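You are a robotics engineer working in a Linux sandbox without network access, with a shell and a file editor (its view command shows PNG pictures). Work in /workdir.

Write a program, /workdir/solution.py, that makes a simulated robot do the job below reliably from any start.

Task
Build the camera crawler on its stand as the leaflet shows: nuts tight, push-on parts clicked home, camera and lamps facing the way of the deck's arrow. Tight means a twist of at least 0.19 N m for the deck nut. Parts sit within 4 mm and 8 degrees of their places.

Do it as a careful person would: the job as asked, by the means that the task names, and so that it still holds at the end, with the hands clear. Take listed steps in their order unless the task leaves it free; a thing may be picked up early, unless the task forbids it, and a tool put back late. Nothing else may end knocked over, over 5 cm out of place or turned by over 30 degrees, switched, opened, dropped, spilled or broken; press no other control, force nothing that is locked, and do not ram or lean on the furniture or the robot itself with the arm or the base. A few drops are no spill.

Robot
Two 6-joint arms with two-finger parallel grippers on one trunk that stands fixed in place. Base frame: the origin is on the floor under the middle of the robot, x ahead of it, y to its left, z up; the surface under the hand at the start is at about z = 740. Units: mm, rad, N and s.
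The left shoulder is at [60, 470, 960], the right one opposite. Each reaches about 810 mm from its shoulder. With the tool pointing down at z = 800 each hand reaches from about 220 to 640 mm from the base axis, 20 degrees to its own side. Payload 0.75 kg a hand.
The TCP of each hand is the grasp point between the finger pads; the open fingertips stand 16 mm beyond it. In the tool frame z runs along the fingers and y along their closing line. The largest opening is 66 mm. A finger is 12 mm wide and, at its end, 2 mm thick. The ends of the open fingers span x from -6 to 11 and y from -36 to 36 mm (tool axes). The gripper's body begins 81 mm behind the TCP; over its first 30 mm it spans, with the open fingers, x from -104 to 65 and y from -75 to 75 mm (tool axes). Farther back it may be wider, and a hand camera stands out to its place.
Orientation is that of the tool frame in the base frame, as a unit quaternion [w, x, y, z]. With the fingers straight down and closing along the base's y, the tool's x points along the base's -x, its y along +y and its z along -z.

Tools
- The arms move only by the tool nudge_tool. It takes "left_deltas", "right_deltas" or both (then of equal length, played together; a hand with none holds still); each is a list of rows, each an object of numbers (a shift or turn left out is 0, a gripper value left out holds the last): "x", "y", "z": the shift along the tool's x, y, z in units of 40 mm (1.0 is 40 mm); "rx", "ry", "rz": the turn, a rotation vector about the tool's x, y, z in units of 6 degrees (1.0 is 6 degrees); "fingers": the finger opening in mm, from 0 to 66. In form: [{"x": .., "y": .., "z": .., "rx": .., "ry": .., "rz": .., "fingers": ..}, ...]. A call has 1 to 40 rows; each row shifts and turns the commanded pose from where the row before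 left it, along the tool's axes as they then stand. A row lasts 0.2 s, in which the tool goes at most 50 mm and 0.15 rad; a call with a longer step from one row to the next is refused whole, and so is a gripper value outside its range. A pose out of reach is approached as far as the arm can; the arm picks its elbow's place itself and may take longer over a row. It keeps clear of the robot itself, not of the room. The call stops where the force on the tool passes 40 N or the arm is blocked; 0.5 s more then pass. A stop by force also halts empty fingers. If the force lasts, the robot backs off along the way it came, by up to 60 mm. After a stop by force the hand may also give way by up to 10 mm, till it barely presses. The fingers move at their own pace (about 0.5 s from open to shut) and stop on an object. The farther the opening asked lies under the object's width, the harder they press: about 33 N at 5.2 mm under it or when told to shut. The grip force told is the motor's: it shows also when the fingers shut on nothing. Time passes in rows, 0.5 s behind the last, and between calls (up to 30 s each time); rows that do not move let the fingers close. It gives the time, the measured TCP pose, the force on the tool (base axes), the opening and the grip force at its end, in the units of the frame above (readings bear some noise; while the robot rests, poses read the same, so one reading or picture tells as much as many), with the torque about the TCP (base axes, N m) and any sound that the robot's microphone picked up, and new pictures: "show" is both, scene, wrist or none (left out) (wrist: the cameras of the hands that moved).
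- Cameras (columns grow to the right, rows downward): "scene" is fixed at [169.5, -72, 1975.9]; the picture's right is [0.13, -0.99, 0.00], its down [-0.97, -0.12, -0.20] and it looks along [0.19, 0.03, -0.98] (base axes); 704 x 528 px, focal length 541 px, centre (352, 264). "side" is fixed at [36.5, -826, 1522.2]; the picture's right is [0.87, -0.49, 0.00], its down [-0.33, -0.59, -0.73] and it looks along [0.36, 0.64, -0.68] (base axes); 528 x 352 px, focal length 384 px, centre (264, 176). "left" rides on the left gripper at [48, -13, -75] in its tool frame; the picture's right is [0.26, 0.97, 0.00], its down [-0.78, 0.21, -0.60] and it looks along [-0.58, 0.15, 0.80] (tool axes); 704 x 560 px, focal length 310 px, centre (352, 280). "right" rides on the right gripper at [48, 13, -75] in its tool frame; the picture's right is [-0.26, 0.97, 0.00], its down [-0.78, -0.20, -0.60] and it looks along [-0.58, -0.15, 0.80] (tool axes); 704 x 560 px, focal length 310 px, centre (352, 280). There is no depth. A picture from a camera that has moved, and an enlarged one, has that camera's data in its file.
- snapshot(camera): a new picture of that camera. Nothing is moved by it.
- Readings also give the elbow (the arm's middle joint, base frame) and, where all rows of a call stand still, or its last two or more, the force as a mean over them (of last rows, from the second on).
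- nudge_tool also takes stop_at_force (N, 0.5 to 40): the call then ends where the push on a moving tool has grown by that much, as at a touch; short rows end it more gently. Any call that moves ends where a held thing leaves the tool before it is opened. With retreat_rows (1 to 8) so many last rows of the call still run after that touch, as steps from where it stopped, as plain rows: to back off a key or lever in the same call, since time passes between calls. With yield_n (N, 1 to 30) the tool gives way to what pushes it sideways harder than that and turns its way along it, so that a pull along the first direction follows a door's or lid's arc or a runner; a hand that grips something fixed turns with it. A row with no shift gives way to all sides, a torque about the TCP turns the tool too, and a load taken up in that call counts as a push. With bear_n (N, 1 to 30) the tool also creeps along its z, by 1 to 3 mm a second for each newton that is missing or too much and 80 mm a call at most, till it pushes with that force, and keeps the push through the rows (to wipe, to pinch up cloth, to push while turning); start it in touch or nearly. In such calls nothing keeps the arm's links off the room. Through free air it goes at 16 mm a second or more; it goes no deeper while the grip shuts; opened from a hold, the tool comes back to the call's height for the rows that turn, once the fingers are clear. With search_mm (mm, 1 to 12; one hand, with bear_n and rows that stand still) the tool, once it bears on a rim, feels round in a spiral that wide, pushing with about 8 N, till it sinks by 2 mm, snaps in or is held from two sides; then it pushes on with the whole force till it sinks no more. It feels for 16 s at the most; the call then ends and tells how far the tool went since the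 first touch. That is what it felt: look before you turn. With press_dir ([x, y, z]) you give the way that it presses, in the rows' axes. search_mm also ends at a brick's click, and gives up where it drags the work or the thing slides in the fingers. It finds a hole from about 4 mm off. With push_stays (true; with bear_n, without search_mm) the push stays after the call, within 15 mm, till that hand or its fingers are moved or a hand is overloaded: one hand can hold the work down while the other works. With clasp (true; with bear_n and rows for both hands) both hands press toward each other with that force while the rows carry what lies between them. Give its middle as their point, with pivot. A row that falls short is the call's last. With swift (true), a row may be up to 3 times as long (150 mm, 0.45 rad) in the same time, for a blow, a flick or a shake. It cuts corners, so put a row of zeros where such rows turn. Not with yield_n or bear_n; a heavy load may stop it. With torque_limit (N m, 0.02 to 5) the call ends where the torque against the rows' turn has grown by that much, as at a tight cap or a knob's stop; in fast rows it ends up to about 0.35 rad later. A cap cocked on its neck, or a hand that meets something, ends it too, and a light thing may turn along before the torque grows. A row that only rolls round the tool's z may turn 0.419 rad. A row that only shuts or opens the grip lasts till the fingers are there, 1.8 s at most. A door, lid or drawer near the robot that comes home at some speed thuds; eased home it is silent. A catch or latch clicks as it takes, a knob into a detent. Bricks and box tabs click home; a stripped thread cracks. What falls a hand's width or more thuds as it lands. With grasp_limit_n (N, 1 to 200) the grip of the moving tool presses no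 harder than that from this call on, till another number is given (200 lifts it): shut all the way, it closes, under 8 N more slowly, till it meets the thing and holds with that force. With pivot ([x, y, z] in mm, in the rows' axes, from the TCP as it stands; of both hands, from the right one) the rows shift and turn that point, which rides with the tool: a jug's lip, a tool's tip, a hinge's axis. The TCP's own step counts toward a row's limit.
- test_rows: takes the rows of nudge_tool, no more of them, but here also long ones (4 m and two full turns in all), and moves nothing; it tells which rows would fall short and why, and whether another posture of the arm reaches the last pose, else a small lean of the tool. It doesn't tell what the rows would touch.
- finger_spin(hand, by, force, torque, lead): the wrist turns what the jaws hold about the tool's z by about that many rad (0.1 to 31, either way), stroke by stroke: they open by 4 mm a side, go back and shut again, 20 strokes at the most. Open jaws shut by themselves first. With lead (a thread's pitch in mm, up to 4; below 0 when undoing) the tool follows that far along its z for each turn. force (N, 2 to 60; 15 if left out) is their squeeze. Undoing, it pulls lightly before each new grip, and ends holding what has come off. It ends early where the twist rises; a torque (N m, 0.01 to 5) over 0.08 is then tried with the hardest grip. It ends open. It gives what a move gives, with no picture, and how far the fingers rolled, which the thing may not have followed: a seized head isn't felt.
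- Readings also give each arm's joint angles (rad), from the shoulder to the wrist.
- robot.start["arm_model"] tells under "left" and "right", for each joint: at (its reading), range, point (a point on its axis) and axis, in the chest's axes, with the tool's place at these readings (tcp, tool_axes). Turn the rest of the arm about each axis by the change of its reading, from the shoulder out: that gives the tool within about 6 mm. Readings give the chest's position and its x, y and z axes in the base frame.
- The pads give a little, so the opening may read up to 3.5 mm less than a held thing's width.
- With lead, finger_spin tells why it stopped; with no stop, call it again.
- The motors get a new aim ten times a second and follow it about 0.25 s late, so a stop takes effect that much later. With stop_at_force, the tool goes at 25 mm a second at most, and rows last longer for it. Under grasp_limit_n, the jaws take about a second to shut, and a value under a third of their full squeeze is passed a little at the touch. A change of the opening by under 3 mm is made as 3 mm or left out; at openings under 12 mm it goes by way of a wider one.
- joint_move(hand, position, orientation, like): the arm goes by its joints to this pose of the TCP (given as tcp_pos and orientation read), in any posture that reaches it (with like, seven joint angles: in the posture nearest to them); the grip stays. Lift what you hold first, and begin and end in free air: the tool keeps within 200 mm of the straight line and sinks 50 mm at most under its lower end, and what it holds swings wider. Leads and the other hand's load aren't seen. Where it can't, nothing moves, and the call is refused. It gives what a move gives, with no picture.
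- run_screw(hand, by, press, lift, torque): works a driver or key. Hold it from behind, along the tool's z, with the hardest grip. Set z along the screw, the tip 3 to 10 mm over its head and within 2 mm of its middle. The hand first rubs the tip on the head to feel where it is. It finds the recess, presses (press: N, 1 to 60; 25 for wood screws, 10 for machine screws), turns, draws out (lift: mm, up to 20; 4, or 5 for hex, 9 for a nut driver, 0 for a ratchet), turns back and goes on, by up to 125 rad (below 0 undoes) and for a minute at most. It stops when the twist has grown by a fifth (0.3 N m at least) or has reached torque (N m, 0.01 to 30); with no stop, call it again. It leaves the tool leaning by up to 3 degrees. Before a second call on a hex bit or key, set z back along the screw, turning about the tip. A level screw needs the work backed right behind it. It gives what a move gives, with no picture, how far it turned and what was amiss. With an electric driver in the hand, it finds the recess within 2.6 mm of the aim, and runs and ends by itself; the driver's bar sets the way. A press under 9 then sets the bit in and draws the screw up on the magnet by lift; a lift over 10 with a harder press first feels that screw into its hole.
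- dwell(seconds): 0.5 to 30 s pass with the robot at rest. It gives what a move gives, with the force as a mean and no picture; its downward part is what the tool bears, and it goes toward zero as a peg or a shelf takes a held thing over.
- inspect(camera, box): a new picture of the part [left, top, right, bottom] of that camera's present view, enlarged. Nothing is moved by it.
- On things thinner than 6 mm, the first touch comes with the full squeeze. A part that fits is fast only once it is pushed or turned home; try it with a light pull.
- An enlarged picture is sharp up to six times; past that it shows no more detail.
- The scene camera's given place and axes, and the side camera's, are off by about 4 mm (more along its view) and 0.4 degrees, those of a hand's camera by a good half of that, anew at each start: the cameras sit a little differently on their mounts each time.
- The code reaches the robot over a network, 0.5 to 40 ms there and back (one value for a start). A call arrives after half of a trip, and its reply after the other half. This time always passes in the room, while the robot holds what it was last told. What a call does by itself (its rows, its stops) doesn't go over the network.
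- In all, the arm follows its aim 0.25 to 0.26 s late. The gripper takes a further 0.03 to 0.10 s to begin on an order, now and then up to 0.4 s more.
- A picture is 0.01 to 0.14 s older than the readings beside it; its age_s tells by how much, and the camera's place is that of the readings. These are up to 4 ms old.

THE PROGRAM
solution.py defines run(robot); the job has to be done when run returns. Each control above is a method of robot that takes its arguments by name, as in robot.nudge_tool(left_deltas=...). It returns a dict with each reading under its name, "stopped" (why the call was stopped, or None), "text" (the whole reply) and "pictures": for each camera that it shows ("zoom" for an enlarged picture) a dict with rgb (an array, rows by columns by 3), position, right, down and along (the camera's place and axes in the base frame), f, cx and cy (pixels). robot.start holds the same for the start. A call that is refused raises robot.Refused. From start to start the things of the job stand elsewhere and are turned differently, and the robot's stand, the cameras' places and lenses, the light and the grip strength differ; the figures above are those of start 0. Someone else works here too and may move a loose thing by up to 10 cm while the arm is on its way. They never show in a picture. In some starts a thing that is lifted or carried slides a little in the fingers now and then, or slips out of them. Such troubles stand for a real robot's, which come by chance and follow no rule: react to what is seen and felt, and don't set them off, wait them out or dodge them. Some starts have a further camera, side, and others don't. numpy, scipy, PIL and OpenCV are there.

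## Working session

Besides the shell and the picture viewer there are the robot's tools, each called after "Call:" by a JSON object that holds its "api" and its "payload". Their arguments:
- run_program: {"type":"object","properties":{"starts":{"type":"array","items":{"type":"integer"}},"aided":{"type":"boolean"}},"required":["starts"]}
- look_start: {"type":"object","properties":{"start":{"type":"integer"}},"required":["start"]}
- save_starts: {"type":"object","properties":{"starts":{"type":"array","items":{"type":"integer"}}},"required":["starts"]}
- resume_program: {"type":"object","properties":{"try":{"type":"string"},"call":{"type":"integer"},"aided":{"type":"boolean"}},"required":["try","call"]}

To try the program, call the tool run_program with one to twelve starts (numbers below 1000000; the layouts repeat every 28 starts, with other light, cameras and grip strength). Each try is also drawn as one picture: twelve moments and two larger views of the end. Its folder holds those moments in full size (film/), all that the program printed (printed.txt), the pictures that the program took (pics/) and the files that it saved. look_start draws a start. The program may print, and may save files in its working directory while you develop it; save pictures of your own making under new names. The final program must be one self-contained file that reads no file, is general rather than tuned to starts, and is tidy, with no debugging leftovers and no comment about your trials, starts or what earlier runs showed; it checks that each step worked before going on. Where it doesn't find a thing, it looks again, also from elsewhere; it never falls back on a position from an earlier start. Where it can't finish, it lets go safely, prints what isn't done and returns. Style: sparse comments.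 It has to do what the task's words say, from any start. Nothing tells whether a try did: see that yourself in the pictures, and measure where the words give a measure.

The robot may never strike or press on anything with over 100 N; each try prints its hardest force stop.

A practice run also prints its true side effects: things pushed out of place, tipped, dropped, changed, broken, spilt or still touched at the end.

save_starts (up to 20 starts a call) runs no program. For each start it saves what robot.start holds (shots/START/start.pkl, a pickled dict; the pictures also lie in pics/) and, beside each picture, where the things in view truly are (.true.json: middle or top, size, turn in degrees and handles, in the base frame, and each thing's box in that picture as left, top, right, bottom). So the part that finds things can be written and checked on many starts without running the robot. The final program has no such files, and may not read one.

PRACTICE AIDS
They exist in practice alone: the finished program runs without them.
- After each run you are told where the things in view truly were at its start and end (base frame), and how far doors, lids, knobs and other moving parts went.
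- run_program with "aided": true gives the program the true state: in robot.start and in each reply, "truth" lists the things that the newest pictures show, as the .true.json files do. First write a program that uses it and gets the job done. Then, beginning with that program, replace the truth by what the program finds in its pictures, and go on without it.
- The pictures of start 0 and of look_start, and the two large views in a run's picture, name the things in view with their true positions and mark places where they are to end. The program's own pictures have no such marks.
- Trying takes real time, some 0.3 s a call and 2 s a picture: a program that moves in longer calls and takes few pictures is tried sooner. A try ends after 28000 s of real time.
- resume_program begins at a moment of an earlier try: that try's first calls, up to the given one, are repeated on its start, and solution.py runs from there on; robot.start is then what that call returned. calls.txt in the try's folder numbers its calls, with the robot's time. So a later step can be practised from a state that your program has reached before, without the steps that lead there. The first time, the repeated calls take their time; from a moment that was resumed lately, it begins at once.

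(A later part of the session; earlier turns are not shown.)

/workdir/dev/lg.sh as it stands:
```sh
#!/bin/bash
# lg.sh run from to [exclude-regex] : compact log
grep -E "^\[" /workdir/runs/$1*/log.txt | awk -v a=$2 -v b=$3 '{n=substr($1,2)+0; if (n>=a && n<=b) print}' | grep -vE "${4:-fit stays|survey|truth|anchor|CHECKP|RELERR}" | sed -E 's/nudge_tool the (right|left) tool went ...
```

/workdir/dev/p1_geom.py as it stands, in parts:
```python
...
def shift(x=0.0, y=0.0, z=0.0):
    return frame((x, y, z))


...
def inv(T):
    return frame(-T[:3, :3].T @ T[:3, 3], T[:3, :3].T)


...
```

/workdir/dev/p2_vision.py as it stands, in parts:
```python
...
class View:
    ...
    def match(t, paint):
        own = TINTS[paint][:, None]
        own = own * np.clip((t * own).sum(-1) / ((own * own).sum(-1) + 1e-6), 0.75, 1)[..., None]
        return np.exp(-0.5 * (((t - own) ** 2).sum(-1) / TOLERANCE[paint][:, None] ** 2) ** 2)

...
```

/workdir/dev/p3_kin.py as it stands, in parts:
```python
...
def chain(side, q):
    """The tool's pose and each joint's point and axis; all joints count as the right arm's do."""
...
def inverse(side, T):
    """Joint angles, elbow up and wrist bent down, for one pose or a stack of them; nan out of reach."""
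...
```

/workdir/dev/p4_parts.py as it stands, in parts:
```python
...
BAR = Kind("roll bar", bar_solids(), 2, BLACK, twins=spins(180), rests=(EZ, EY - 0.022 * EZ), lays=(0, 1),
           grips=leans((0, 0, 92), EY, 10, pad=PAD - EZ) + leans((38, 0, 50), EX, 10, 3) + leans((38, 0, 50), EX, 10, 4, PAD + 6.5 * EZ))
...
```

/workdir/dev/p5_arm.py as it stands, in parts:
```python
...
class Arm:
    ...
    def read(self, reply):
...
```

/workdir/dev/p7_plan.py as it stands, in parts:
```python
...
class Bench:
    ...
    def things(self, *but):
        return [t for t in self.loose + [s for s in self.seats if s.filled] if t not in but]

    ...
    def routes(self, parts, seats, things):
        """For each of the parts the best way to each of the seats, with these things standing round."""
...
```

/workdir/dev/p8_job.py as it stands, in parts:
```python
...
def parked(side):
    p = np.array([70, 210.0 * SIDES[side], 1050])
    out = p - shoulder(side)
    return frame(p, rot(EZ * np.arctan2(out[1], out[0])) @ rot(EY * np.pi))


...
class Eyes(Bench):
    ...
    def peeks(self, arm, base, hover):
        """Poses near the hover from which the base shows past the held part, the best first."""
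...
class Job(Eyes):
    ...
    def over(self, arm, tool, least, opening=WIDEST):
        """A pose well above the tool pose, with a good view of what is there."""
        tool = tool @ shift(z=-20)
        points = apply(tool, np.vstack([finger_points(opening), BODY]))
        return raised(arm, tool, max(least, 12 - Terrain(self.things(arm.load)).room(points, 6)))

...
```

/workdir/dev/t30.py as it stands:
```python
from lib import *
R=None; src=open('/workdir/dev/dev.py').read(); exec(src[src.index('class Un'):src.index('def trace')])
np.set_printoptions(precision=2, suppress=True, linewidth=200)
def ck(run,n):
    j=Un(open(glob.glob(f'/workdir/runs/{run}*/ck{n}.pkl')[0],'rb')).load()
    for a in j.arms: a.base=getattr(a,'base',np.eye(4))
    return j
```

View /workdir/runs/050_start1033/film.png

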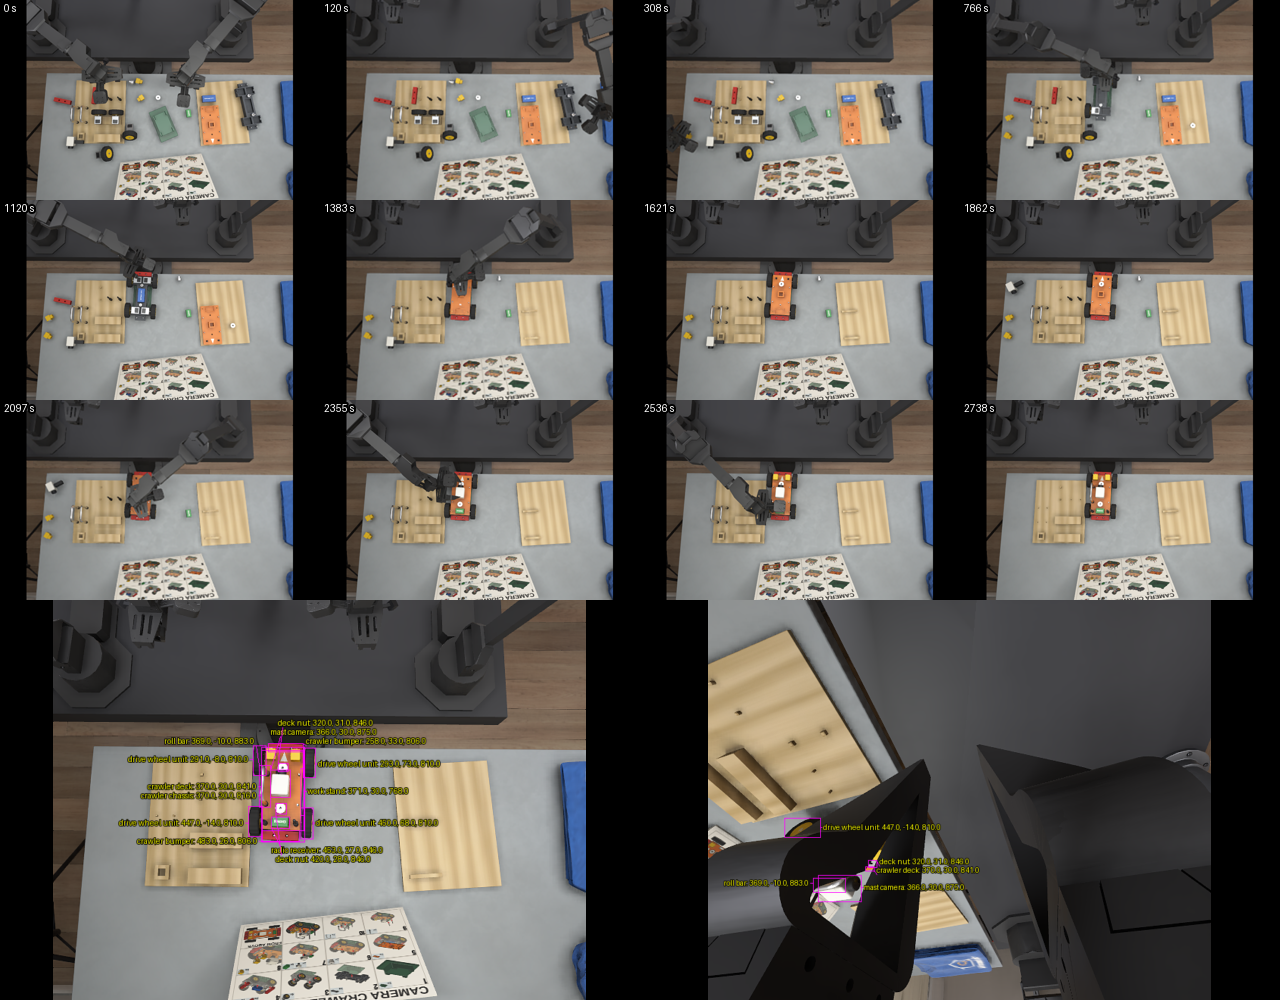

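```bash
cd /workdir/dev; cat > t91.py <<'E'
from t30 import *
j=ck('050_start1033',1442)
bar=[t for t in j.loose if t.kind is BAR][0]; seat=j.seats[-1] if not j.seats[-1].filled else j.seats[-2]
route=j.routes([bar],[seat],j.things())[0][0]
arm=route.pick.arm; print(arm.side,route.relays,route.put.tool[:3,3],route.put.tool[:3,:3])
arm.load,arm.pick,arm.hold,arm.width=bar,route.pick,inv(route.pick.tool)@route.pick.part,8.4
twin=inv(seat.entry)@route.put.part
goal=lambda h: seat.T@shift(0,0,h)@twin@inv(arm.hold)
hover=j.over(arm,goal(seat.depth+10),25,8)
print(hover[:3,3])
for T in j.peeks(arm,seat.base,hover):
    q=arm.inverse(T); print(T[:3,3],T[:3,0],T[:3,2],q,chain(arm.side,q)[1][2:4])
P=parked('left'); q=inverse('left',P); print(P,q,chain('left',q)[1][2:4])
E
python3 t91.py; sed -n 330,567p p7_plan.py
```

```text
right 0 [360.51  72.53 928.88] [[ 0.71 -0.03  0.71]
 [-0.02 -1.   -0.02]
 [ 0.71  0.   -0.71]]
[346.37  72.96 989.22]
[ 223.92   85.76 1009.22] [ 0.71 -0.02  0.71] [ 0.71 -0.02 -0.71] [ 1.53  0.88  0.56 -0.78  1.66 -1.68] [[  71.53 -201.41 1105.84]
 [  84.28   95.58 1146.3 ]]
[ 256.63   84.94 1009.22] [ 0.71 -0.02  0.71] [ 0.71 -0.02 -0.71] [ 1.47  0.89  0.53 -0.78  1.63 -1.73] [[  87.2  -200.49 1102.02]
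 [ 116.99   94.75 1146.1 ]]
[[  -0.04    1.      0.     70.  ]
 [   1.      0.04   -0.    210.  ]
 [  -0.      0.     -1.   1050.  ]
 [   0.      0.      0.      1.  ]] [-1.53 -0.33  1.94 -0.    1.53  0.  ] [[  58.48  509.47 1263.29]
 [  70.    210.   1249.7 ]]
def best_tow(arms, terrain, way, tab):
    """The arm, the grip and the tool's poses that draw the stand farthest along that way; None if it can't be brought to its end."""
    best = (np.inf, None)
    for _, grip, pose, tool, cost in zip(*grips_at(STAND, way[:1])):
        path = way @ inv(way[0]) @ tool
        for arm in arms if norm(apply(tool, PAD) - apply(way[0], tab)) < 5 else ():
            out = (path[:, :2, 3] - shoulder(arm.side)[:2]) @ (1, 1j)
            costs = cost + strain(arm, path, 25) + 3 * ((out / (out[-1] - out[0] + 1e-6)).imag * abs(out[-1] - out[0]) * abs(out) / 580 ** 2) ** 2
            costs[1:][np.abs(np.diff(arm.inverse(path)[:, 5])) > 1] = np.inf
            if np.isfinite(costs[:2]).all():
                costs += access(terrain, STAND, grip, pose, tool)[0] + crowding(terrain, path, STAND.widths[grip] + 12)
                n = np.isfinite(np.cumsum(costs)).sum()
                if n >= min(4, len(way)):
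                    best = min(best, (costs[:n].mean() + 20 * (1 - n / len(way)) + 5 * (n < len(way)), (arm, grip, path[:n])),
                               key=lambda b: b[0])
    done = best[1] and len(best[1][2])
    return best[1] if done and (done == len(way) or best_tow(arms, terrain, way[done - 1:], tab)) else None


def within(poses, points, xs, ys):
    """For each pose, whether any of the points lies over the rectangle of these half sizes round it."""
    local = (points[:, :2] - poses[:, None, :2, 3]) @ poses[:, :2, :2]
    return (np.abs(local) < (xs, ys)).all(-1).any(-1)


def swept(way, thing):
    """Whether the stand would meet the thing on that way."""
    points = apply(thing.T, thing.shape.skin)
    return len(way) > 2 and within(way, points, 99, 62).any() or within(way[-1:], points, 100, 60).any()


def good_stations(bench):
    """Poses of the stand in which the arms can build the crawler with little handling, the best first, each with the tow that gets it there."""
    def beside(way):
        return Terrain([t for t in bench.things(stand) if t.kind in FIXTURES or not swept(way, t)])

    arms, stand, terrain = bench.arms, bench.stand, bench.terrain_of_fixtures()
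    goals = np.array(grid(range(250, 640, 18), range(-320, 400, 18)), float)
    stations = np.concatenate([[stand.T], *(towed(stand.T, tab, goals) for tab in TABS)])
    tabs = np.r_[TABS[:1], np.repeat(TABS, len(goals), 0)]
    foot = spread_out(stations, np.array([(x, y, 0) for x, y in grid(np.linspace(-85, 85, 9), (-48, 0, 48))]))
    free = (terrain.under(foot, 12) < TABLE + 1).all(1) & lookup(cv2.erode(bench.ground, np.ones((41, 41))), foot).all(1)
    free &= stations[:, 0, 3] - np.abs(stations[:, 0, :2]) @ (125, 70) > TRUNK_FRONT + 30
    free[0] = True
    stations, tabs = stations[free], tabs[free]
    ways = stations[:, :3, 3] - stand.T[:3, 3]
    pushed = np.maximum(-(ways * (tabs @ stand.T[:3, :3].T)).sum(1), 0) / 55
    costs = np.tile(np.r_[0, 4 + 4 * bench.tows + np.linalg.norm(ways[1:], axis=1) / 100 + pushed[1:] / 25], 2)
    stations, tabs = np.r_[stations, stations @ turn(EZ, 180)], np.r_[tabs, tabs]
    picks = {}
    for part in bench.parts:
        pick = bench.ways_to_take(part, bench.things()).by_hold()
        spots = bench.places(part.kind, bench.things())
        again = np.minimum(least_by(spots.hold, len(pick), spots.cost)[0], 20)
        picks.setdefault(part.kind, []).append(np.minimum(pick, RELAY + again + min(pick.min(), 10)))
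        outline_points = apply(part.T, part.shape.skin[::1 + len(part.shape.skin) // 40])
        costs += (0.8 * RELAY + 30 * (pick.min() > 10)) * within(stations, outline_points, 150, 105)
    model = Thing(STAND, shift(500, 0, TABLE))
    seats = seats_on(model)
    for n, seat in enumerate(seats):
        built = Terrain([model, *seats[:n]])
        _, grips, poses, tools, fixed = grips_at(seat.kind, [seat.entry])
        fixed += [access(built, seat.kind, *option, True)[0] if option[2][2, 2] < (-0.99 if seat.kind is NUT else -0.45) else np.inf
                  for option in zip(grips, poses, tools)]
        k, best = np.isfinite(fixed), np.full((len(picks.get(seat.kind, [0])), len(stations)), 100.0)
        for arm, holds in zip(arms, np.split(np.array(picks.get(seat.kind, [np.zeros(2 * len(seat.kind.grips))])), 2, 1)):
            for tool, grip, cost in zip(inv(model.T) @ tools[k], grips[k], fixed[k]):
                best = np.minimum(best, strain(arm, stations @ tool, 30, RESERVE) + cost + holds[:, grip, None])
        costs += best.mean(0) + (seat.kind is NUT) * np.maximum(stretch(stations @ seat.on_stand) - 550, 0) / 5
    rim = np.array([(x, y, 0) for x, y in grid(np.linspace(-85, 85, 18), (-48, 48))])
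    offered = []
    for i in np.argsort(costs):
        if any(norm(gap(stations[i], T) * (1, 1, 1, 100, 100, 100)) < 35 for T in offered):
            continue
        way = towing_way(stand.T, tabs[i], apply(stations[i % (len(tabs) // 2)], tabs[i])[:2])
        stays = i % (len(tabs) // 2) == 0
        if stays or (terrain.under(spread_out(way[2:], rim), 4) < TABLE + 1).all() and best_tow(arms, beside(way), way, tabs[i]):
            trace("station", stations[i], costs[i], costs.min())  #D
            offered.append(stations[i])
            yield stations[i], None if stays else (tabs[i], apply(way[-1], tabs[i])[:2])


class Bench:
    """What stands where on the table, and the ways to get each part to its seat."""

    def __init__(self, arms):
        self.arms, self.loose, self.seats, self.station, self.tow, self.ground = arms, [], [], None, None, None
        self.tows, self.reserve = 0, RESERVE
        self.shunned = {kind: np.zeros(len(arms) * len(kind.grips)) for kind in KINDS}

    @property
    def stand(self):
        return next(t for t in self.loose if t.kind is STAND)

    @property
    def parts(self):
        return [t for t in self.loose if t.kind not in (*FIXTURES, STAND)]

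    @property
    def covered(self):
        return any(s.filled and s.kind is DECK for s in self.seats)

    def things(self, *but):
        return [t for t in self.loose + [s for s in self.seats if s.filled] if t not in but]

    def terrain_of_fixtures(self):
        return Terrain([t for t in self.loose if t.kind in FIXTURES])

    def terrain_under(self, thing):
        return Terrain([t for t in self.things(thing) if t.kind in (*FIXTURES, STAND) or t.on_stand is not None])

    def missing(self, kind):
        return kind.count - sum(t.kind is kind for t in self.things())

    def empty_seats(self, kind):
        return [s for s in self.seats if s.kind is kind and not s.filled]

    def plan_for(self, T):
        self.station = Thing(STAND, T)
        self.seats = seats_on(self.station)

    def move_crawler(self, T):
        self.stand.T = self.station.T = T
        for seat in self.seats:
            seat.T = T @ seat.on_stand

    def stand_way(self):
        return towing_way(self.stand.T, *self.tow) if self.tow else self.stand.T[None]

    def at_step(self, step):
        """What will stand on the table when that step begins."""
        gone = {STAND} | {s.kind for s in self.seats if s.step < step}
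        return [t for t in self.loose if t.kind not in gone] + [self.station] + [s for s in self.seats if s.filled or s.step < step]

    def ways_to_take(self, part, things):
        terrain = Terrain([t for t in things if t is not part])
        skews = (0,) if part.kind in (NUT, ANTENNA, BAR) else SKEWS
        for tweaks, good in ((EXACT, 2.5), ((skews, (0,), (0,)), 10), ((skews, (0, -7, 7), (0, 7)), np.inf)):
            options = Options(self.arms, part.kind, [part.T], terrain, tweaks=tweaks)
            if options.least() < good:
                break
        options.cost += self.shunned[part.kind][options.hold]
        return options

    def places(self, kind, things, away_from=None, many=False):
        terrain, ground = Terrain(things), self.ground.copy()
        if away_from:
            cv2.circle(ground, (away_from.middle[:2] - AREA_LO).astype(int)[::-1].tolist(), 230, 0, -1)
        return Options(self.arms, kind, free_places(self.arms, kind, terrain, ground, many), terrain)

    def goal(self, seats):
        return Options(self.arms, seats[0].kind, [s.entry for s in seats], Terrain(self.at_step(seats[0].step)), True, reserve=self.reserve)

    def routes(self, parts, seats, things):
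        """For each of the parts the best way to each of the seats, with these things standing round."""
        goals, between, table = [self.goal([seat]) for seat in seats], None, []
        for part in parts:
            start = self.ways_to_take(part, things)
            table.append([best_route(start, goal) for goal in goals])
            for n, goal in enumerate(goals):
                if cost_of(table[-1][n]) > RELAY + 1:
                    between = between or self.places(part.kind, [t for t in things if [t] != parts])
                    table[-1][n] = best_route(start, goal, between, relays=range(5))
                if table[-1][n] is None and len(parts) == len(seats) == 1:
                    table[-1][n] = best_route(start, goal, self.places(part.kind, [t for t in things if t is not part], many=True), relays=range(5))
        return table

    def pairs(self, kind, things):
        """Which loose part of that kind goes on which empty seat, and its route; the easiest first."""
        parts, seats = [t for t in self.parts if t.kind is kind], self.empty_seats(kind)
        table = self.routes(parts, seats, things)
        chosen = zip(*linear_sum_assignment(np.reshape([cost_of(r) for row in table for r in row], (len(parts), len(seats)))))
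        return sorted(((parts[i], seats[j], table[i][j]) for i, j in chosen), key=lambda pair: cost_of(pair[2]))

    def way_aside(self, part, seats, away_from=None):
        """The route by which the part can be laid ready for one of the seats, clear of the crawler and of the stand's way."""
        now = self.things(part)
        later = now + [Thing(STAND, T) for T in self.stand_way()] + [self.station] + [s for s in self.seats if s.step <= seats[0].step]
        start, places = self.ways_to_take(part, now), self.places(part.kind, later, away_from)
        route = best_route(start, self.goal(seats), places, self.places(part.kind, now), range(1, 6))
        if route is None and self.in_the_way(part, 0):
            route = best_route(start, places)
        return route

    def blockers(self, part):
        """The few loose parts that keep the hands from a good grip on this one."""
        def cost(without):
            return self.ways_to_take(part, self.things(*without)).least()

        near = [t for t in self.parts if t is not part and norm(t.middle - part.middle) < 330]
        enough = cost(near) + 6
        if cost(()) <= enough:
            return []
        for thing in sorted(near, key=lambda t: (t.kind not in (ANTENNA, BAR), -norm(t.middle - part.middle))):
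            if cost([t for t in near if t is not thing]) <= enough:
                near.remove(thing)
        return near

    def in_the_way(self, part, step):
        """Whether the stand, or the crawler up to that step, would meet the part."""
        built, points = [s for s in self.seats if s.step <= step], apply(part.T, part.shape.skin)
        return bool(swept(self.stand_way(), part) or step > 2 and (Terrain(built).under(points, 12) > TABLE + 1).any())

    def forecast(self):
        """For each part the step, the seat and the route that it will have when its turn comes."""
        for kind, step in {s.kind: s.step for s in self.seats if not s.filled}.items():
            for pair in self.pairs(kind, self.at_step(step) + [s for s in self.seats if s.step == step > 2]):
                yield step, *pair

    def snags(self):
        """How many parts would have no way to their seats, even if laid ready beforehand, or could not be tightened there."""
        def aside(part, seat):
            route = self.way_aside(part, [seat])
            return route and route.relays

        return sum(not (route and not self.in_the_way(part, step) or aside(part, seat)) or seat.kind is NUT and stretch(seat.T) > 581
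                   for step, part, seat, route in self.forecast() if self.ways_to_take(part, self.things()).least() < np.inf)

    def choose_station(self):
        tried = []
        for T, self.tow in itertools.islice(good_stations(self), 5):
            self.plan_for(T)
            tried.append((self.snags(), T, self.tow))
            if not tried[-1][0]:
                break
        trace("say", "snags", [t[0] for t in tried])  #D
        _, T, self.tow = min(tried, key=lambda t: t[0])
        self.plan_for(T)

    def misplaced(self):
        """The parts, with their seats, that are in the way or are better moved before the crawler takes up the room."""
        found = []
        for step, part, seat, route in self.forecast():
            if self.in_the_way(part, step):
                found.insert(0, (part, seat))
            elif route is None or route.cost > 2 * RELAY and cost_of(self.way_aside(part, [seat])) < route.cost - 3:
                found.append((part, seat))
        return found
```

```bash
cd /workdir/dev; ./lg.sh 050_start1032 540 722 'fit stays|anchor|CHECKP|RELERR|truth' 210 | cut -c1-260
```

```text
[540] down wheel [-0.5 1. 5.4 0.9 -0.3 0.4] w23.40
[541] down wheel [-0.1 0.7 2.1 1. -0.1 0.5] w23.40
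[542] down wheel [0.2 0.2 0.3 0.6 -0.6 0.3] w23.40
[543] held wheel 0.63 158 [-0.3 -0.1 -0.2 0.1 -0.4 0.1] at [457.3 177.4 809.5] [2. 0. -3.3 -6.4]
[543] seen wheel [-0.2 0.1 0.3 0.5 -0.2 0.2] w23.40
[549] base chassis 0.80 340 [-0.2 -0.2 -0.6 -0. 0. 0.] at [416.1 106.1 785.4] 
[550] seated wheel 0.65 231 [0.5 0.2 0.5 -0.3 -0. -0.3]
[554] look wheel 0.67 145 [1. 0.2 0.4 -0.1 -0.5 1.3] at [638.9 -144.1 786.4] [0.5 0. 0. 0.]
[560] lower 18 [0.5 0.8 6.6 -0. -0.2 -0.2] (array([-12.1, -8.5, 0.3]), 'right', array([0.61, 0.99, 0.82, -0.38, 0.91, 0.79]), array([636., -143., 830.]), array([0., -29., -2., -2., -7., -1.]), np.float64(2.4579
[564] pinch 33.20 34.00 [-0.1 0.5 0.7 0.1 -0.2 0.1]
[567] held wheel 0.37 120 [0. -0. 1.4 -0.1 -0.5 -0.2] at [637.5 -146.3 827.4] [1.5 0. 0. 0.]
[568] heldfar wheel 0.33 119 [-0.3 -0. 1.4 0.3 0.6 -0.] at [637.9 -146.1 827.6] [1.5 0. 0. 0.]
[568] heldfar wheel 0.36 123 [-0.5 -0.1 1.8 1.9 0.5 1.3] at [638.3 -146.2 827.3] [1.5 0. 0. 0.]
[568] heldfar wheel 0.38 123 [-0.5 0.1 1.7 2.3 0.5 1.5] at [638.3 -146. 827.4] [1.5 0. 0. 0.]
[570] held wheel 0.37 121 [-0. 0.2 0.1 -0.1 0.2 0.1] at [561.3 -367.2 795.9] [1.5 0. 0. 0.]
[571] heldfar wheel 0.42 123 [0.8 -0.1 1.6 0.2 -1.5 0.1] at [561.6 -367.9 794.3] [1.5 0. 0. 0.]
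[571] heldfar wheel 0.44 119 [1. 0.1 1.4 -0.4 -2. 0.1] at [561.4 -368.1 794.5] [1.5 0. 0. 0.]
[571] heldfar wheel 0.50 121 [1.1 1. 0.1 -3.3 -2.9 1.4] at [560.5 -368.3 795.8] [1.5 0. 0. 0.]
[580] look wheel 0.52 173 [5.3 1. 0.3 -0.7 -0.2 -0.6] at [567.3 -368.4 761.1] [1.5 0. 0. 0.]
[582] look wheel 0.51 166 [-2. -0.3 1.3 -1. -0.1 -0.3] at [565.3 -368.7 762.4] [2.5 0. 0. 0.]
[590] pinch 23.40 24.00 [0.2 -0.2 0.4 -0. -0.3 -0.3]
[593] held wheel 0.55 197 [0.1 0.3 0.2 -1.1 0.9 -0.5] at [564.5 -352.5 809.8] [3.5 0. 0. 0.]
[594] TEXT nudge_tool : the held thing left the tool CMD=MEAS
[594] TROUBLE the right arm was stopped: : the held thing left the tool; the commanded pose is now the measured one 
[607] survey [('leaf', [780.0, 166.0, 873.0]), ('part', [498.0, -149.0, 756.0]), ('boar', [504.0, 483.0, 749.0]), ('stan', [416.0, 106.0, 767.0]), ('deck', [567.0, 416.0, 769.0]), ('batt', [431.0, 414.0, 763.0]
[609] base stand 0.39 254 [0.1 -0.4 -0.1 -0.1 -0.1 0.6] at [416.1 105.7 739.9] 
[610] seated chassis 0.76 662 [0.5 0. -0.8 0.1 -0.1 -0.6]
[613] look wheel 0.65 175 [2.5 0.1 -6.5 3. -2.7 1.8] at [559.3 -314.5 764.2] [0. 0. -0.5 0.]
[615] look wheel 0.66 166 [0.5 -0.4 0.4 -0.5 -0.2 -0.8] at [559.8 -314.9 764.6] [0. 0. -1.5 0.]
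[617] look wheel 0.66 205 [-0.8 0.4 -0.8 1.2 1.2 1.2] at [559. -314.5 763.8] [0. -0.9 -2.5 0.]
[619] look wheel 0.57 169 [0. 0.2 -1. 0.9 -1.3 -0.7] at [559. -314.3 762.8] [0. -0.9 -3.5 -0.6]
[627] pinch 23.40 24.00 [0.5 0.4 0.9 0.4 -0.2 -0.4]
[630] held wheel 0.50 115 [0.5 0.7 -1.6 -0.2 4.3 0.3] at [549. -336.3 804.3] [0. -0.9 -4.3 -0.6]
[632] held wheel 0.58 112 [-0. 0.2 -1.2 0.3 -2.6 -0.2] at [517.6 -389.8 797.6] [0. -0.9 -5. -0.6]
[641] look wheel 0.59 150 [1.7 1.4 0.8 -0.3 -0.4 -2.3] at [517.4 -388.3 764.1] [0. -0.9 -6. -0.6]
[648] pinch 29.40 29.50 [1.2 0.2 4.5 -0.1 -0.2 0.1]
[651] held wheel 0.54 168 [-3.3 0.1 2. 0. -1. -0.1] at [515.1 -388.4 811.3] [0. -0.9 -6. -1.]
[652] TEXT nudge_tool : the held thing left the tool CMD=MEAS
[652] TROUBLE the right arm was stopped: : the held thing left the tool; the commanded pose is now the measured one 
[665] survey [('leaf', [780.0, 166.0, 873.0]), ('part', [498.0, -149.0, 756.0]), ('boar', [504.0, 483.0, 749.0]), ('stan', [416.0, 106.0, 768.0]), ('deck', [567.0, 416.0, 769.0]), ('batt', [431.0, 414.0, 763.0]
[667] base stand 0.39 246 [-0.2 0.1 -0.2 -0.1 -0.1 0.] at [415.9 105.8 739.8] 
[668] seated chassis 0.77 653 [0.5 -0. -0.7 0.1 -0.1 -0.6]
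[671] look wheel 0.44 198 [-0.1 -0.9 0.1 0.1 0.3 1.3] at [609.2 -382.4 760.1] [0. 0. 0. 0.]
[673] look wheel 0.44 202 [0. 0.4 -0.2 0.1 0. 2.3] at [609.2 -382. 759.8] [0. 0. 0. 0.]
[675] look wheel 0.44 202 [0.5 -0.4 -0.2 -0.1 -0.1 1.2] at [609.7 -382.4 759.7] [0. 0. 0. 0.]
[677] look wheel 0.47 194 [0.1 1.3 0.4 0.5 -0.4 -0.] at [609.8 -381.1 760.] [0. 0. 0. 0.]
[677] TROUBLE the wheel can't be got at 
[689] survey [('leaf', [780.0, 166.0, 873.0]), ('part', [498.0, -149.0, 756.0]), ('boar', [504.0, 483.0, 749.0]), ('stan', [416.0, 106.0, 768.0]), ('deck', [567.0, 416.0, 769.0]), ('batt', [431.0, 414.0, 763.0]
[691] base stand 0.36 240 [0.1 -0.4 -0.2 -0.1 -0.1 -0.] at [416. 105.4 739.8] 
[692] seated chassis 0.76 661 [0.6 0.4 -0.8 0.1 -0. -0.6]
[694] base chassis 0.74 247 [-0.4 0.5 -0.7 0. -0.1 -0.5] at [415.5 105.9 785.3] 
[695] seated wheel 0.49 241 [0.6 0.4 -0.6 0.5 -0.8 0.4]
[695] seated wheel 0.57 241 [1.1 -0.3 -1.1 -1.6 -1.1 -0.7]
[695] agreement 0.50 [0.6 0.4 -0.6 0.5 -0.8 0.4]
[697] base chassis 0.73 526 [1.3 0.5 -0.7 0.1 -0.1 -0.2] at [416.8 106.4 785.3] 
[698] seated wheel 0.60 240 [-0.9 -0.2 -0.7 -1.3 0.8 1.]
[701] base chassis 0.69 583 [-0.1 0.2 -0.7 0.2 -0.1 0.] at [416.7 106.6 785.3] 
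[702] seated wheel 0.58 227 [1. 0.4 -0.6 0.3 -0.9 -0.]
[705] base chassis 0.81 355 [-0.1 -0.3 -0.8 -0. 0. 0.] at [416.5 106.3 785.2] 
[706] seated wheel 0.45 242 [-0.7 -1. 1.4 -0.6 0.2 -0.6]
[706] seated wheel 0.62 243 [1.6 -0.2 -1.4 -1.6 2.6 -1.1]
[706] agreement 0.54 [-0.7 -1. 1.4 -0.6 0.2 -0.6]
[708] base chassis 0.79 514 [-1.1 0.1 -0.8 -0. 0. -0.1] at [415.4 106.4 785.2] 
[709] seated wheel 0.63 232 [0.5 -0.3 0.3 0.1 0.6 -0.2]
[713] look wheel 0.44 199 [-0. -0.8 0.1 0. 0.2 0.9] at [609.3 -382.2 760.1] [0. 0. 0. 0.]
[715] look wheel 0.44 202 [0.1 0. -0.2 0. 0. 2.2] at [609.5 -382.2 759.9] [0. 0. 0. 0.]
[717] look wheel 0.44 202 [0.3 0.2 -0.1 0. 0. 2.4] at [609.8 -381.9 759.8] [0. 0. 0. 0.]
[719] look wheel 0.45 191 [-0.6 -0.2 0.2 0.3 -0.4 0.5] at [609.2 -382.1 760.] [0. 0. 0. 0.]
[719] TROUBLE the wheel can't be got at 
```

View /workdir/runs/050_start1032/film.png

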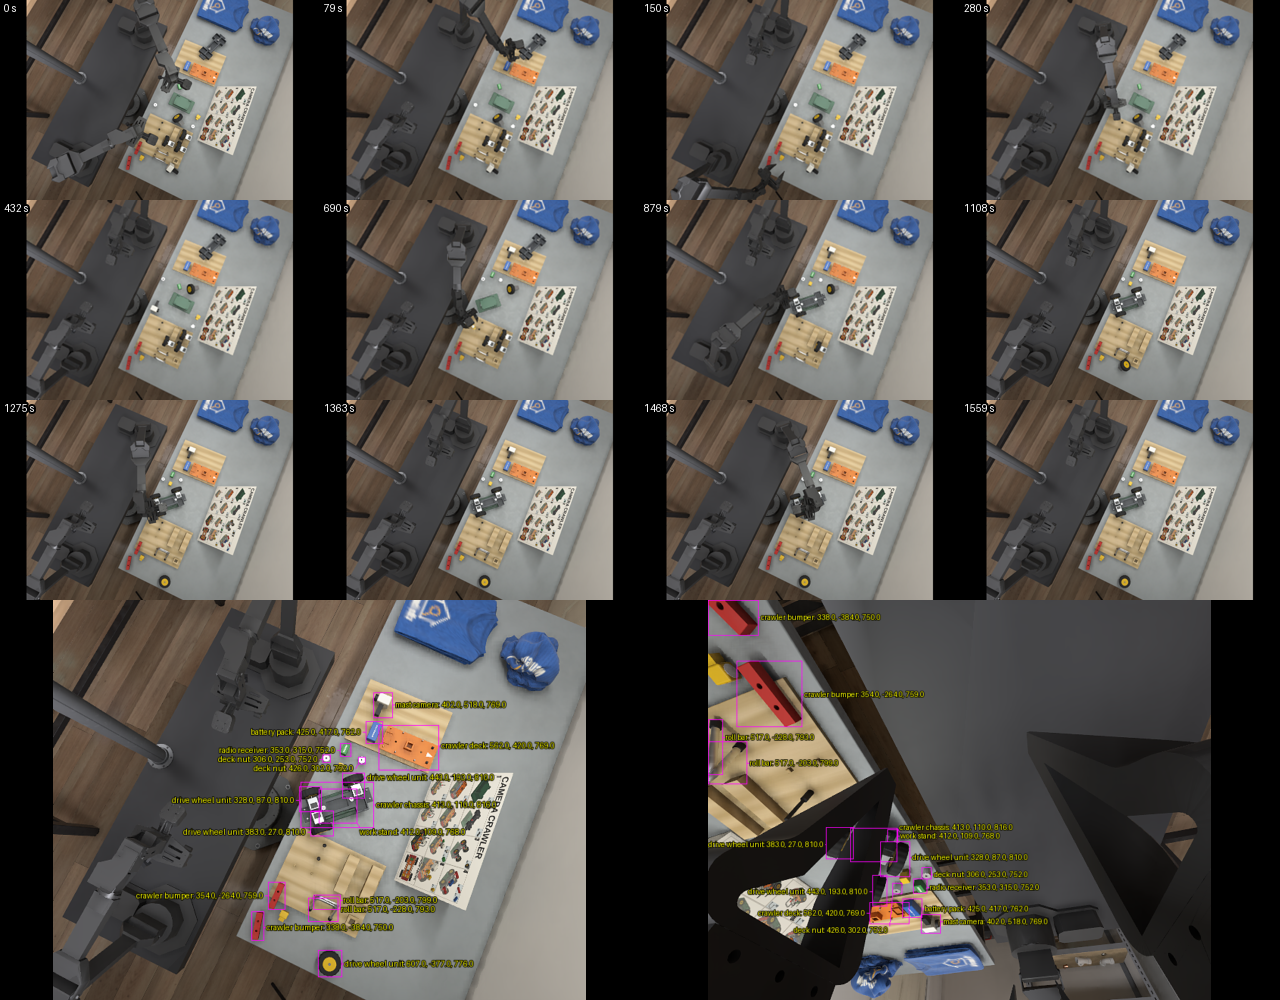

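```bash
cd /workdir/dev; cat p4_parts.py; cat t50.py; ls /workdir/runs/050_start1032/ | grep ck | sort -V | tail -8
```

```text
# ---------------------------------------------------------------- the kit

BOTH = (-1, 1)
PAD = np.array([3.6, 0.0, 9.0])
TIP = np.array([3.6, 0.0, 16.5])


def pin(x, y, zs, radius, tip):
    return [rod((x, y, zs[0]), (x, y, zs[1] - 1.5), radius, METAL, False), peg(x, y, (zs[1] - 0.9, zs[1]), tip, METAL)]


def bevelled(x, y, z, bevel, paint):
    return hull([(i * (x - b), j * (y - b), k * (z - bevel + b)) for i, j, k in itertools.product(BOTH, repeat=3)
                 for b in (0, bevel)], paint)


def stand_solids():
    solids = [box((-85, 85), (-48, 48), (0, 12), MOSS, 2), box((-55, 55), (-36, 36), (12, 46), MOSS)]
    for i, j in itertools.product(BOTH, BOTH):
        levels = ((46, 55, 28.8), (52.4, 55, 28.8), (56, 53.5, 31))
        solids.append(hull([(i * x, j * y, z) for z, end, face in levels for x in (34, end) for y in (face, 36)], MOSS))
    return solids


def chassis_solids():
    solids, wall = [box((-35.7, 35.7), (-18.2, 18.2), (0, 14), SLATE)], (0, 26)
    for i in BOTH:
        solids += [box((-35.7, 35.7), (i * 18.2, i * 28), wall, SLATE), box((i * 35.7, i * 56), (-28, 28), wall, SLATE),
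                   box((i * 56, i * 60.4), (-49.5, 49.5), wall, SLATE), box((i * 95.6, i * 100), (-49.5, 49.5), wall, SLATE),
                   box((i * 60.4, i * 95.6), (-4.4, 4.4), wall, SLATE), box((i * 100, i * 125), (-26, 26), (0, 10), SLATE),
                   peg(i * 50, 0, (26, 43.8), 7.4, METAL), *pin(i * 50, 0, (43.8, 61.3), 3, 1.9)]
        for j in BOTH:
            side = (j * 45.6, j * 49.5)
            solids += [box((i * 60.4, i * 95.6), (j * 4.4, j * 45.6), (0, 10), SLATE),
                       box((i * 60.4, i * 73.4), side, wall, SLATE), box((i * 82.6, i * 95.6), side, wall, SLATE),
                       box((i * 73.4, i * 82.6), side, (0, 17.2), SLATE), *pin(i * 113, j * 16, (10, 25.5), 2.9, 2)]
    return solids


def deck_solids():
    solids = [box((-100, 100), (-48, 48), (0, 4), ORANGE), *walls(0, 0, (9.4, 9.4), 5.9, (4, 22), ORANGE),
              *walls(-83, 0, (12.4, 20.4), 2.4, (4, 10), ORANGE),
              hull([(x, y, z) for x, y in ((72, 9.4), (72, -9.4), (97.3, 0)) for z in (3, 4.1)], WHITE)]
    for i in BOTH:
        solids += [peg(i * 50, 0, (3.5, 4.05), 3.7, BLACK), *pin(-86, i * 38, (4, 15.4), 2.4, 1.2),
                   *pin(38, i * 40, (4, 15.1), 2.9, 1.5), *pin(-38, i * 40, (4, 15.1), 2.9, 1.5),
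                   hull([(82 + a * h, i * 30 + b * h, z) for h, z in ((3.7, 4), (3.7, 13.7), (2.6, 15))
                         for a in BOTH for b in BOTH], BLACK)]
    return solids


def bar_solids():
    half = [(38, 0, 14)] + [(21 + 17 * np.cos(a), 0, 75 + 17 * np.sin(a)) for a in np.linspace(0, np.pi / 2, 4)]
    path = half + [(-x, y, z) for x, y, z in half[::-1]]
    return [peg(i * 38, 0, (0, 14), 6.9, BLACK) for i in BOTH] + [rod(a, b, 5, METAL, False) for a, b in zip(path, path[1:])]


def rack_solids():
    return [box((-168, 168), (-134.5, 134.5), (0, 9), WOOD), *walls(132, -88, (9.5, 9.5), 9, (9, 24), WOOD),
            *(box((x, x + 40), (-22, 118), (9, 31), WOOD) for x in (30, 120)),
            *(box((x - 3.6, x + 3.6), (-3.6, 3.6), (9, 19), WOOD) for x in (-62, -128)),
            *(peg(x, y, (9, 20), 2, WOOD) for x, y in ((-62, 108.5), (-62, 58.5), *itertools.product((-15.5, 60.5), (-68, -114))))]


def leans(centre, axis, width, cost=0.0, pad=PAD, most=180):
    """Tool poses that pinch at centre along axis, up to most degrees from above, each with its width and its cost."""
    R = np.c_[np.cross(axis, np.roll(axis, 1)), axis, np.roll(axis, 1)]
    poses = [frame(centre, R) @ turn(EY, degrees) @ turn(EZ, roll) @ shift(*-pad)
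             for degrees in range(0, 360, 15) for roll in (0, 180)]
    return [(T, width, cost) for T in poses if angle(T[:3, 2], -EZ) < most + 1]


def spins(step):
    return [turn(EZ, degrees) for degrees in range(0, 360, step)]


class Kind:
    """A kind of thing. It looks the same in its twin poses and can lie with each of its rests pointing up;
    lays are the rests that it may be put down in."""

    def __init__(self, name, solids, count=1, key=None, twins=spins(360), rests=(EZ,), lays=(0,), grips=(), pitch=2.0):
        self.name, self.count, self.key, self.twins = name, count, key, np.array(twins)
        self.shape = Shape(solids, pitch)
        self.rests = [self.resting(unit(up)) for up in rests]
        self.lays = [self.rests[i] for i in lays]
        self.grips, self.widths, self.grip_costs = (np.array([grip[i] for grip in grips]) for i in range(3))

    def resting(self, up):
        T = frame(R=align(up, EZ) if up[2] > -0.999 else rot(EX * np.pi))
        return shift(*-apply(T, self.shape.middle)[:2], -apply(T, self.shape.skin)[:, 2].min()) @ T

    def twin_near(self, T, guess):
        return min(T @ self.twins, key=lambda S: norm(gap(S, guess) * (1, 1, 1, 50, 50, 50)))


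def propped(x, z, degrees):
    return np.array([x, np.tan(degrees * DEG), z])


SIX_WAYS = (EZ, EY, -EY, EX, -EX, -EZ)
LEAFLET = Kind("leaflet", [hull([(x + t, y, z) for x, z in ((0, 3), (149, 260)) for y in (-210, 210) for t in (0, 3)], WHITE)],
               key=WHITE, pitch=6)
RACK = Kind("parts rack", rack_solids(), key=WOOD, pitch=4)
BOARD = Kind("board", [box((-167, 167), (-128, 128), (0, 9), WOOD),
                       *(box((x - 5, x + 5), (-106, -22), (9, 18), WOOD) for x in (-8, 132))], key=WOOD, pitch=4)
STAND = Kind("stand", stand_solids(), key=MOSS, twins=spins(180),
             grips=[g for j in BOTH for z, cost in ((54.4, 0), (56, 0.5))
                    for g in leans((44, j * 32.4, z), EY, 7.2, cost, most=45) + leans((44.5, j * 32.4, z), EX, 21, cost + 1, most=45)])
CHASSIS = Kind("chassis", chassis_solids(), key=SLATE, twins=spins(180), grips=leans((0, 0, 14), EY, 56))
DECK = Kind("deck", deck_solids(), key=ORANGE, grips=leans((0, 0, 15), EY, 30.6) + leans((0, 0, 15), EX, 30.6))
WHEEL = Kind("wheel unit", [box((-17, 17), (-20, 20), (-13.5, 15.2), METAL), box((-12.2, 12.2), (-16.8, 1.9), (14.6, 15.4), BLACK),
                            rod((0, 29.4, 0), (0, 51.3, 0), 37, BLACK), rod((0, 29.2, 0), (0, 52.2, 0), 22, YELLOW),
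                            rod((0, 20, 0), (0, 29.4, 0), 2, METAL)], 4, BLACK,
             rests=(propped(0, 1, 25.6), EZ, propped(1, 0, 22.5), propped(-1, 0, 22.5), propped(0, -1, 23.8), -EY, EY), lays=(0, 2, 3, 5),
             grips=leans((0, 2, 10), EX, 34, most=60) + leans((0, 0, 12.5), EX, 34, 0.4, most=45) + leans((0, -2, 0), EX, 34, 0.3)
             + leans((0, -2, 1), EZ, 29.5, 0.3)
             + [(turn(EY, a) @ T, *rest) for a in range(0, 360, 30) for T, *rest in leans((0, 41, 31), EY, 24, 3, most=15)])
BATTERY = Kind("battery", [bevelled(35, 17.5, 13.5, 1.5, BLUE)], key=BLUE, twins=spins(180),
               rests=(EZ, EY, -EZ, EX), lays=(0, 1, 3),
               grips=leans((0, 0, 8.5), EY, 35, most=60) + leans((0, 0, 0), EY, 35, 0.3) + leans((0, 0, 0), EZ, 27, 0.3)
               + leans((22, 0, 0), EY, 35, 1))
RECEIVER = Kind("receiver", [bevelled(12, 20, 12, 1.4, GREEN)], key=GREEN, twins=spins(180),
                rests=(EZ, EX, -EZ, EY), lays=(0, 1),
                grips=leans((0, 0, 4), EY, 40, most=75) + leans((0, 0, 2), EX, 24) + leans((0, 0, 0), EY, 40, 0.3))
BUMPER = Kind("bumper", [box((-11, 11), (-45, 45), (0, 20), RED, 1.5), *(peg(0, j * 16, (-0.05, 20.05), 3.6, BLACK) for j in BOTH)],
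              2, RED, twins=spins(180) + [shift(z=20) @ turn(axis, 180) for axis in (EX, EY)], rests=(EZ, EX, EY), lays=(0, 1, 2),
              grips=leans((0, 0, 21.5), EX, 22, most=45) + leans((0, 0, 11), EX, 22) + leans((0, 0, 10), EZ, 20)
              + leans((0, 34, 10), EZ, 20, 1) + leans((0, 34, 10), EX, 22, 1))
CAMERA = Kind("mast camera", [box((-9, 9), (-9, 9), (0, 46), BLACK), box((-26, 22), (-20, 20), (46, 82), WHITE, 3.5),
                              rod((22, 0, 64), (34, 0, 64), 13, BLACK)], key=BLACK, rests=SIX_WAYS, lays=(1, 2, 3, 5),
              grips=leans((0, 0, 64), EY, 40) + leans((4, 0, 64), EX, 60, 0.7) + leans((-18, 0, 64), EZ, 36, 1)
              + [g for axis in (EX, EY) for g in leans((0, 0, 32), axis, 18, 1.5) + leans((0, 0, 18), axis, 18, 2.5)])
LAMP = Kind("lamp", [*walls(0, 0, (4.5, 4.5), 4.5, (0, 12), YELLOW), box((-13.7, 13.7), (-11.7, 11.7), (12, 36), YELLOW, 2),
                     rod((13, 0, 24), (14.7, 0, 24), 9, METAL)], 2, YELLOW, rests=SIX_WAYS, lays=(0, 1, 2, 3),
            grips=leans((0, 0, 24), EY, 24) + leans((0.5, 0, 24), EX, 29) + leans((0, 0, 18), EZ, 36, 1.5))
NUT = Kind("deck nut", [peg(0, 0, (0, 10.5), 9, METAL), peg(0, 0, (10.5, 25), 12.25, METAL), peg(0, 0, (-0.05, 25.05), 3.3, BLACK)],
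           2, twins=spins(15), rests=(EZ, EX, -EZ), lays=(0, 1),
           grips=leans((0, 0, 18), EY, 24.6, pad=PAD * EZ) + leans((0, 0, 26), EY, 24.6, 1.5, most=45)
           + leans((0, 0, 23.5), EY, 24.6, 3, PAD + 5 * EZ, 60), pitch=1.5)
ANTENNA = Kind("antenna", [peg(0, 0, (0, 28), 6.5, BLACK), peg(0, 0, (28, 87.3), 3.4, BLACK)], 2, BLACK, twins=spins(15),
               rests=(EZ, EX), lays=(0, 1), grips=leans((0, 0, 20), EY, 13) + leans((0, 0, 20), EY, 13, 4, PAD + 6 * EZ))
BAR = Kind("roll bar", bar_solids(), 2, BLACK, twins=spins(180), rests=(EZ, EY - 0.022 * EZ), lays=(0, 1),
           grips=leans((0, 0, 92), EY, 10, pad=PAD - EZ) + leans((38, 0, 50), EX, 10, 3) + leans((38, 0, 50), EX, 10, 4, PAD + 6.5 * EZ))
FIXTURES = (LEAFLET, RACK, BOARD)
KINDS = (*FIXTURES, STAND, DECK, CHASSIS, BATTERY, RECEIVER, BUMPER, WHEEL, LAMP, CAMERA, BAR, ANTENNA, NUT)
RACK_PLACES = {WHEEL: [shift(x, y, 47) @ turn(EZ, 90) for x in (50, 140) for y in (5.5, 93.5)],
               BAR: [shift(22.5, y, 9) for y in (-68, -114)],
               ANTENNA: [shift(-62, y, 9) for y in (108.5, 58.5)]}


def tips(centre, opening, *axes):
    """Tool poses with the fingertips, so far apart along one of the axes, on a part's top."""
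    return opening, np.array([T for axis in axes for T, *_ in leans(centre, axis, opening, pad=TIP, most=45)])


PRESSES = {CHASSIS: tips((0, 0, 26), 44, EY), WHEEL: tips((0, 2, 15.2), 18, EX, EY), BATTERY: tips((0, 0, 13.5), 20, EX, EY),
           BUMPER: tips((0, 0, 20), 50, EY), DECK: tips((0, 0, 4), 56, EX, EY), NUT: tips((0, 0, 25), 13, EY),
           RECEIVER: tips((0, 0, 12), 12, EX, EY), CAMERA: tips((0, 0, 82), 14, EX, EY), LAMP: tips((0, 0, 36), 5, EX, EY),
           ANTENNA: tips((0, 0, 88.8), 0, EY), BAR: tips((0, 0, 97), 26, EX)}


def mark(normal, level, inside, beside, lookalikes):
    """A label, lens or hole on one face: points in it and beside it, and the poses that only it tells apart."""
    u, v = np.roll(normal, 1), np.roll(normal, 2)
    return Mark(normal, *(np.array([normal * level + a * u + b * v for a, b in p]) for p in (inside, beside)), lookalikes)


def grid(us, vs):
    return list(itertools.product(us, vs))


Mark = namedtuple("Mark", "normal inside beside lookalikes")
MARKS = {
    WHEEL: mark(EZ, 15.3, grid((-7, 0, 7), (-12, -7, -2)), grid((-8, 0, 8), (7, 11, 15)), [turn(EY, a) for a in (90, 180, 270)]),
    LAMP: mark(EX, 14.5, grid((-4, 0, 4), (20, 24, 28)), grid((-9.3, 9.3), (14.7, 33.3)), spins(90)[1:]),
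    BUMPER: mark(EZ, 20, grid((-1, 1), (-17, -15, 15, 17)), grid((-3, 3), (-28, 0, 28)),
                 [shift(z=10) @ turn(EY, 90) @ shift(z=-10)]),
    BATTERY: mark(EZ, 13.5, grid(range(-24, 25, 2), (-1.5, 0, 1.5)), grid(range(-24, 25, 8), (-9, 9)), [turn(EX, 180)]),
    RECEIVER: mark(EZ, 12, grid((-1.5, 0, 1.5), range(-13, 14)), grid((-7.5, 7.5), range(-12, 13, 6)),
                   [turn(EY, a) for a in (90, 180, 270)]),
    NUT: mark(EZ, 25, grid((-1, 1), (-1, 1)), grid((-5, 5), (-5, 5)), []),
}
from t30 import *
import time
run,n,kn=sys.argv[1],int(sys.argv[2]),sys.argv[3]
b=ck(run,n); kind=next(k for k in KINDS if k.name.startswith(kn))
def tl(T): return round(angle(T[:3,2],-EZ))
def show(name,o):
    for i in range(len(o.cost)): o.check(i)
    k=np.flatnonzero(np.isfinite(o.cost)); print(name,len(o.cost),len(k),sorted({(int(o.arm[i]),int(o.grip[i]),tl(o.tool[i])) for i in k})[:24])
    return set(o.hold[k])
for t in [t for t in b.parts if t.kind is kind]:
  print('PART',t.middle,t.T[2,:3],t.votes,t.sure)
  for x in b.empty_seats(kind):
    print(x.middle,[round(norm((x.middle-shoulder(a.side))[:2])) for a in b.arms]); g=show('goal',b.goal([x]))
    t0=time.time(); r=b.routes([t],[x],b.things())[0][0]; print('route',r and (r.cost,r.relays,r.pick.arm.side,r.pick.grip,r.put.part[:3,3]),time.time()-t0)
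  st=show('start',b.ways_to_take(t,b.things())); P=b.places(t.kind,b.things(t)); pl=show('places',P)
  print(g&st,g&pl,len(st&pl))
  print(sorted({tuple(p[:3,3].round(-1)[:2].tolist()) for p in P.part}))
ck578.pkl
ck639.pkl
ck699.pkl
ck703.pkl
ck710.pkl
ck810.pkl
ck814.pkl
ck818.pkl
```

```bash
cd /workdir/dev; cat > t92.py <<'E'
import re,glob,collections
tot=collections.Counter()
for p in sorted(glob.glob('/workdir/runs/0[345]*/log.txt')):
    name=p.split('/')[3]
    if name[:3] not in('035','037','040','045','046','050'): continue
    L=open(p).read().split('\n'); n=0; out=[]; w=k=None; at=0
    for i,l in enumerate(L):
        m=re.match(r'\[(\d+)\] pinch (\S+) (\S+)',l)
        if m: n+=1; w=m[3]; at=int(m[1]); k=None
        m=re.match(r'\[(\d+)\] fit held (.*?) \d\.',l)
        if m and k is None: k=m[2]; tot[k,w]+=1
        if 'TROUBLE' in l and ('left the tool' in l or 'slipped' in l): out.append(f'#{n}:{k}/{w}+{int(l[1:l.index("]")])-at}')
    print(name,n,out)
print(sorted(tot.items(),key=str))
E
python3 t92.py
```

```text
035_start1009 15 ['#7:None/7.20+9']
035_start1013 3 []
035_start1020 18 ['#7:None/21.00+13', '#8:None/7.20+15', '#10:None/7.20+19']
035_start1028 22 ['#5:None/7.20+10', '#6:None/7.20+17']
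037_start1008 30 []
037_start1009 24 []
037_start1010 43 ['#37:roll bar/10.00+4']
037_start1011 24 []
037_start1012 19 []
037_start1013 14 []
037_start1014 18 []
040_start1015 36 ['#18:None/34.00+1']
040_start1016 33 []
040_start1017 15 []
040_start1018 14 ['#5:None/22+1', '#9:mast camera/36+4', '#13:wheel unit/24.00+4']
040_start1019 29 []
040_start1020 17 []
040_start1021 30 []
045_start1022 36 []
045_start1023 8 []
045_start1024 17 []
045_start1025 30 []
045_start1026 21 ['#21:deck nut/24.60+12']
045_start1027 28 []
045_start1028 33 []
046_start1029 31 []
046_start1030 14 []
046_start1031 36 []
046_start1032 25 ['#14:None/24.00+1']
046_start1033 18 []
046_start1034 32 []
046_start1035 20 []
050_start1023 31 []
050_start1024 36 ['#22:None/60+1']
050_start1030 28 []
050_start1032 20 ['#18:wheel unit/24.00+4', '#20:wheel unit/29.50+4']
050_start1033 30 []
050_start1034 36 []
050_start1035 30 []
[(('antenna', '13'), 51), (('battery', '35'), 32), (('bumper', '20'), 1), (('bumper', '22'), 94), (('chassis', '56'), 40), (('deck nut', '24.60'), 94), (('deck', '30.60'), 32), (('lamp', '24'), 33), (('lamp', '29'), 92), (('lamp', '36'), 12), (('mast camera', '18'), 6), (('mast camera', '36'), 7), (('mast camera', '40'), 13), (('mast camera', '60'), 60), (('receiver', '24'), 4), (('receiver', '40'), 29), (('roll bar', '10'), 37), (('roll bar', '10.00'), 15), (('roll bar', '13.80'), 3), (('wheel unit', '20.60'), 13), (('wheel unit', '24.00'), 47), (('wheel unit', '29.50'), 4), (('wheel unit', '34.00'), 158)]
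```

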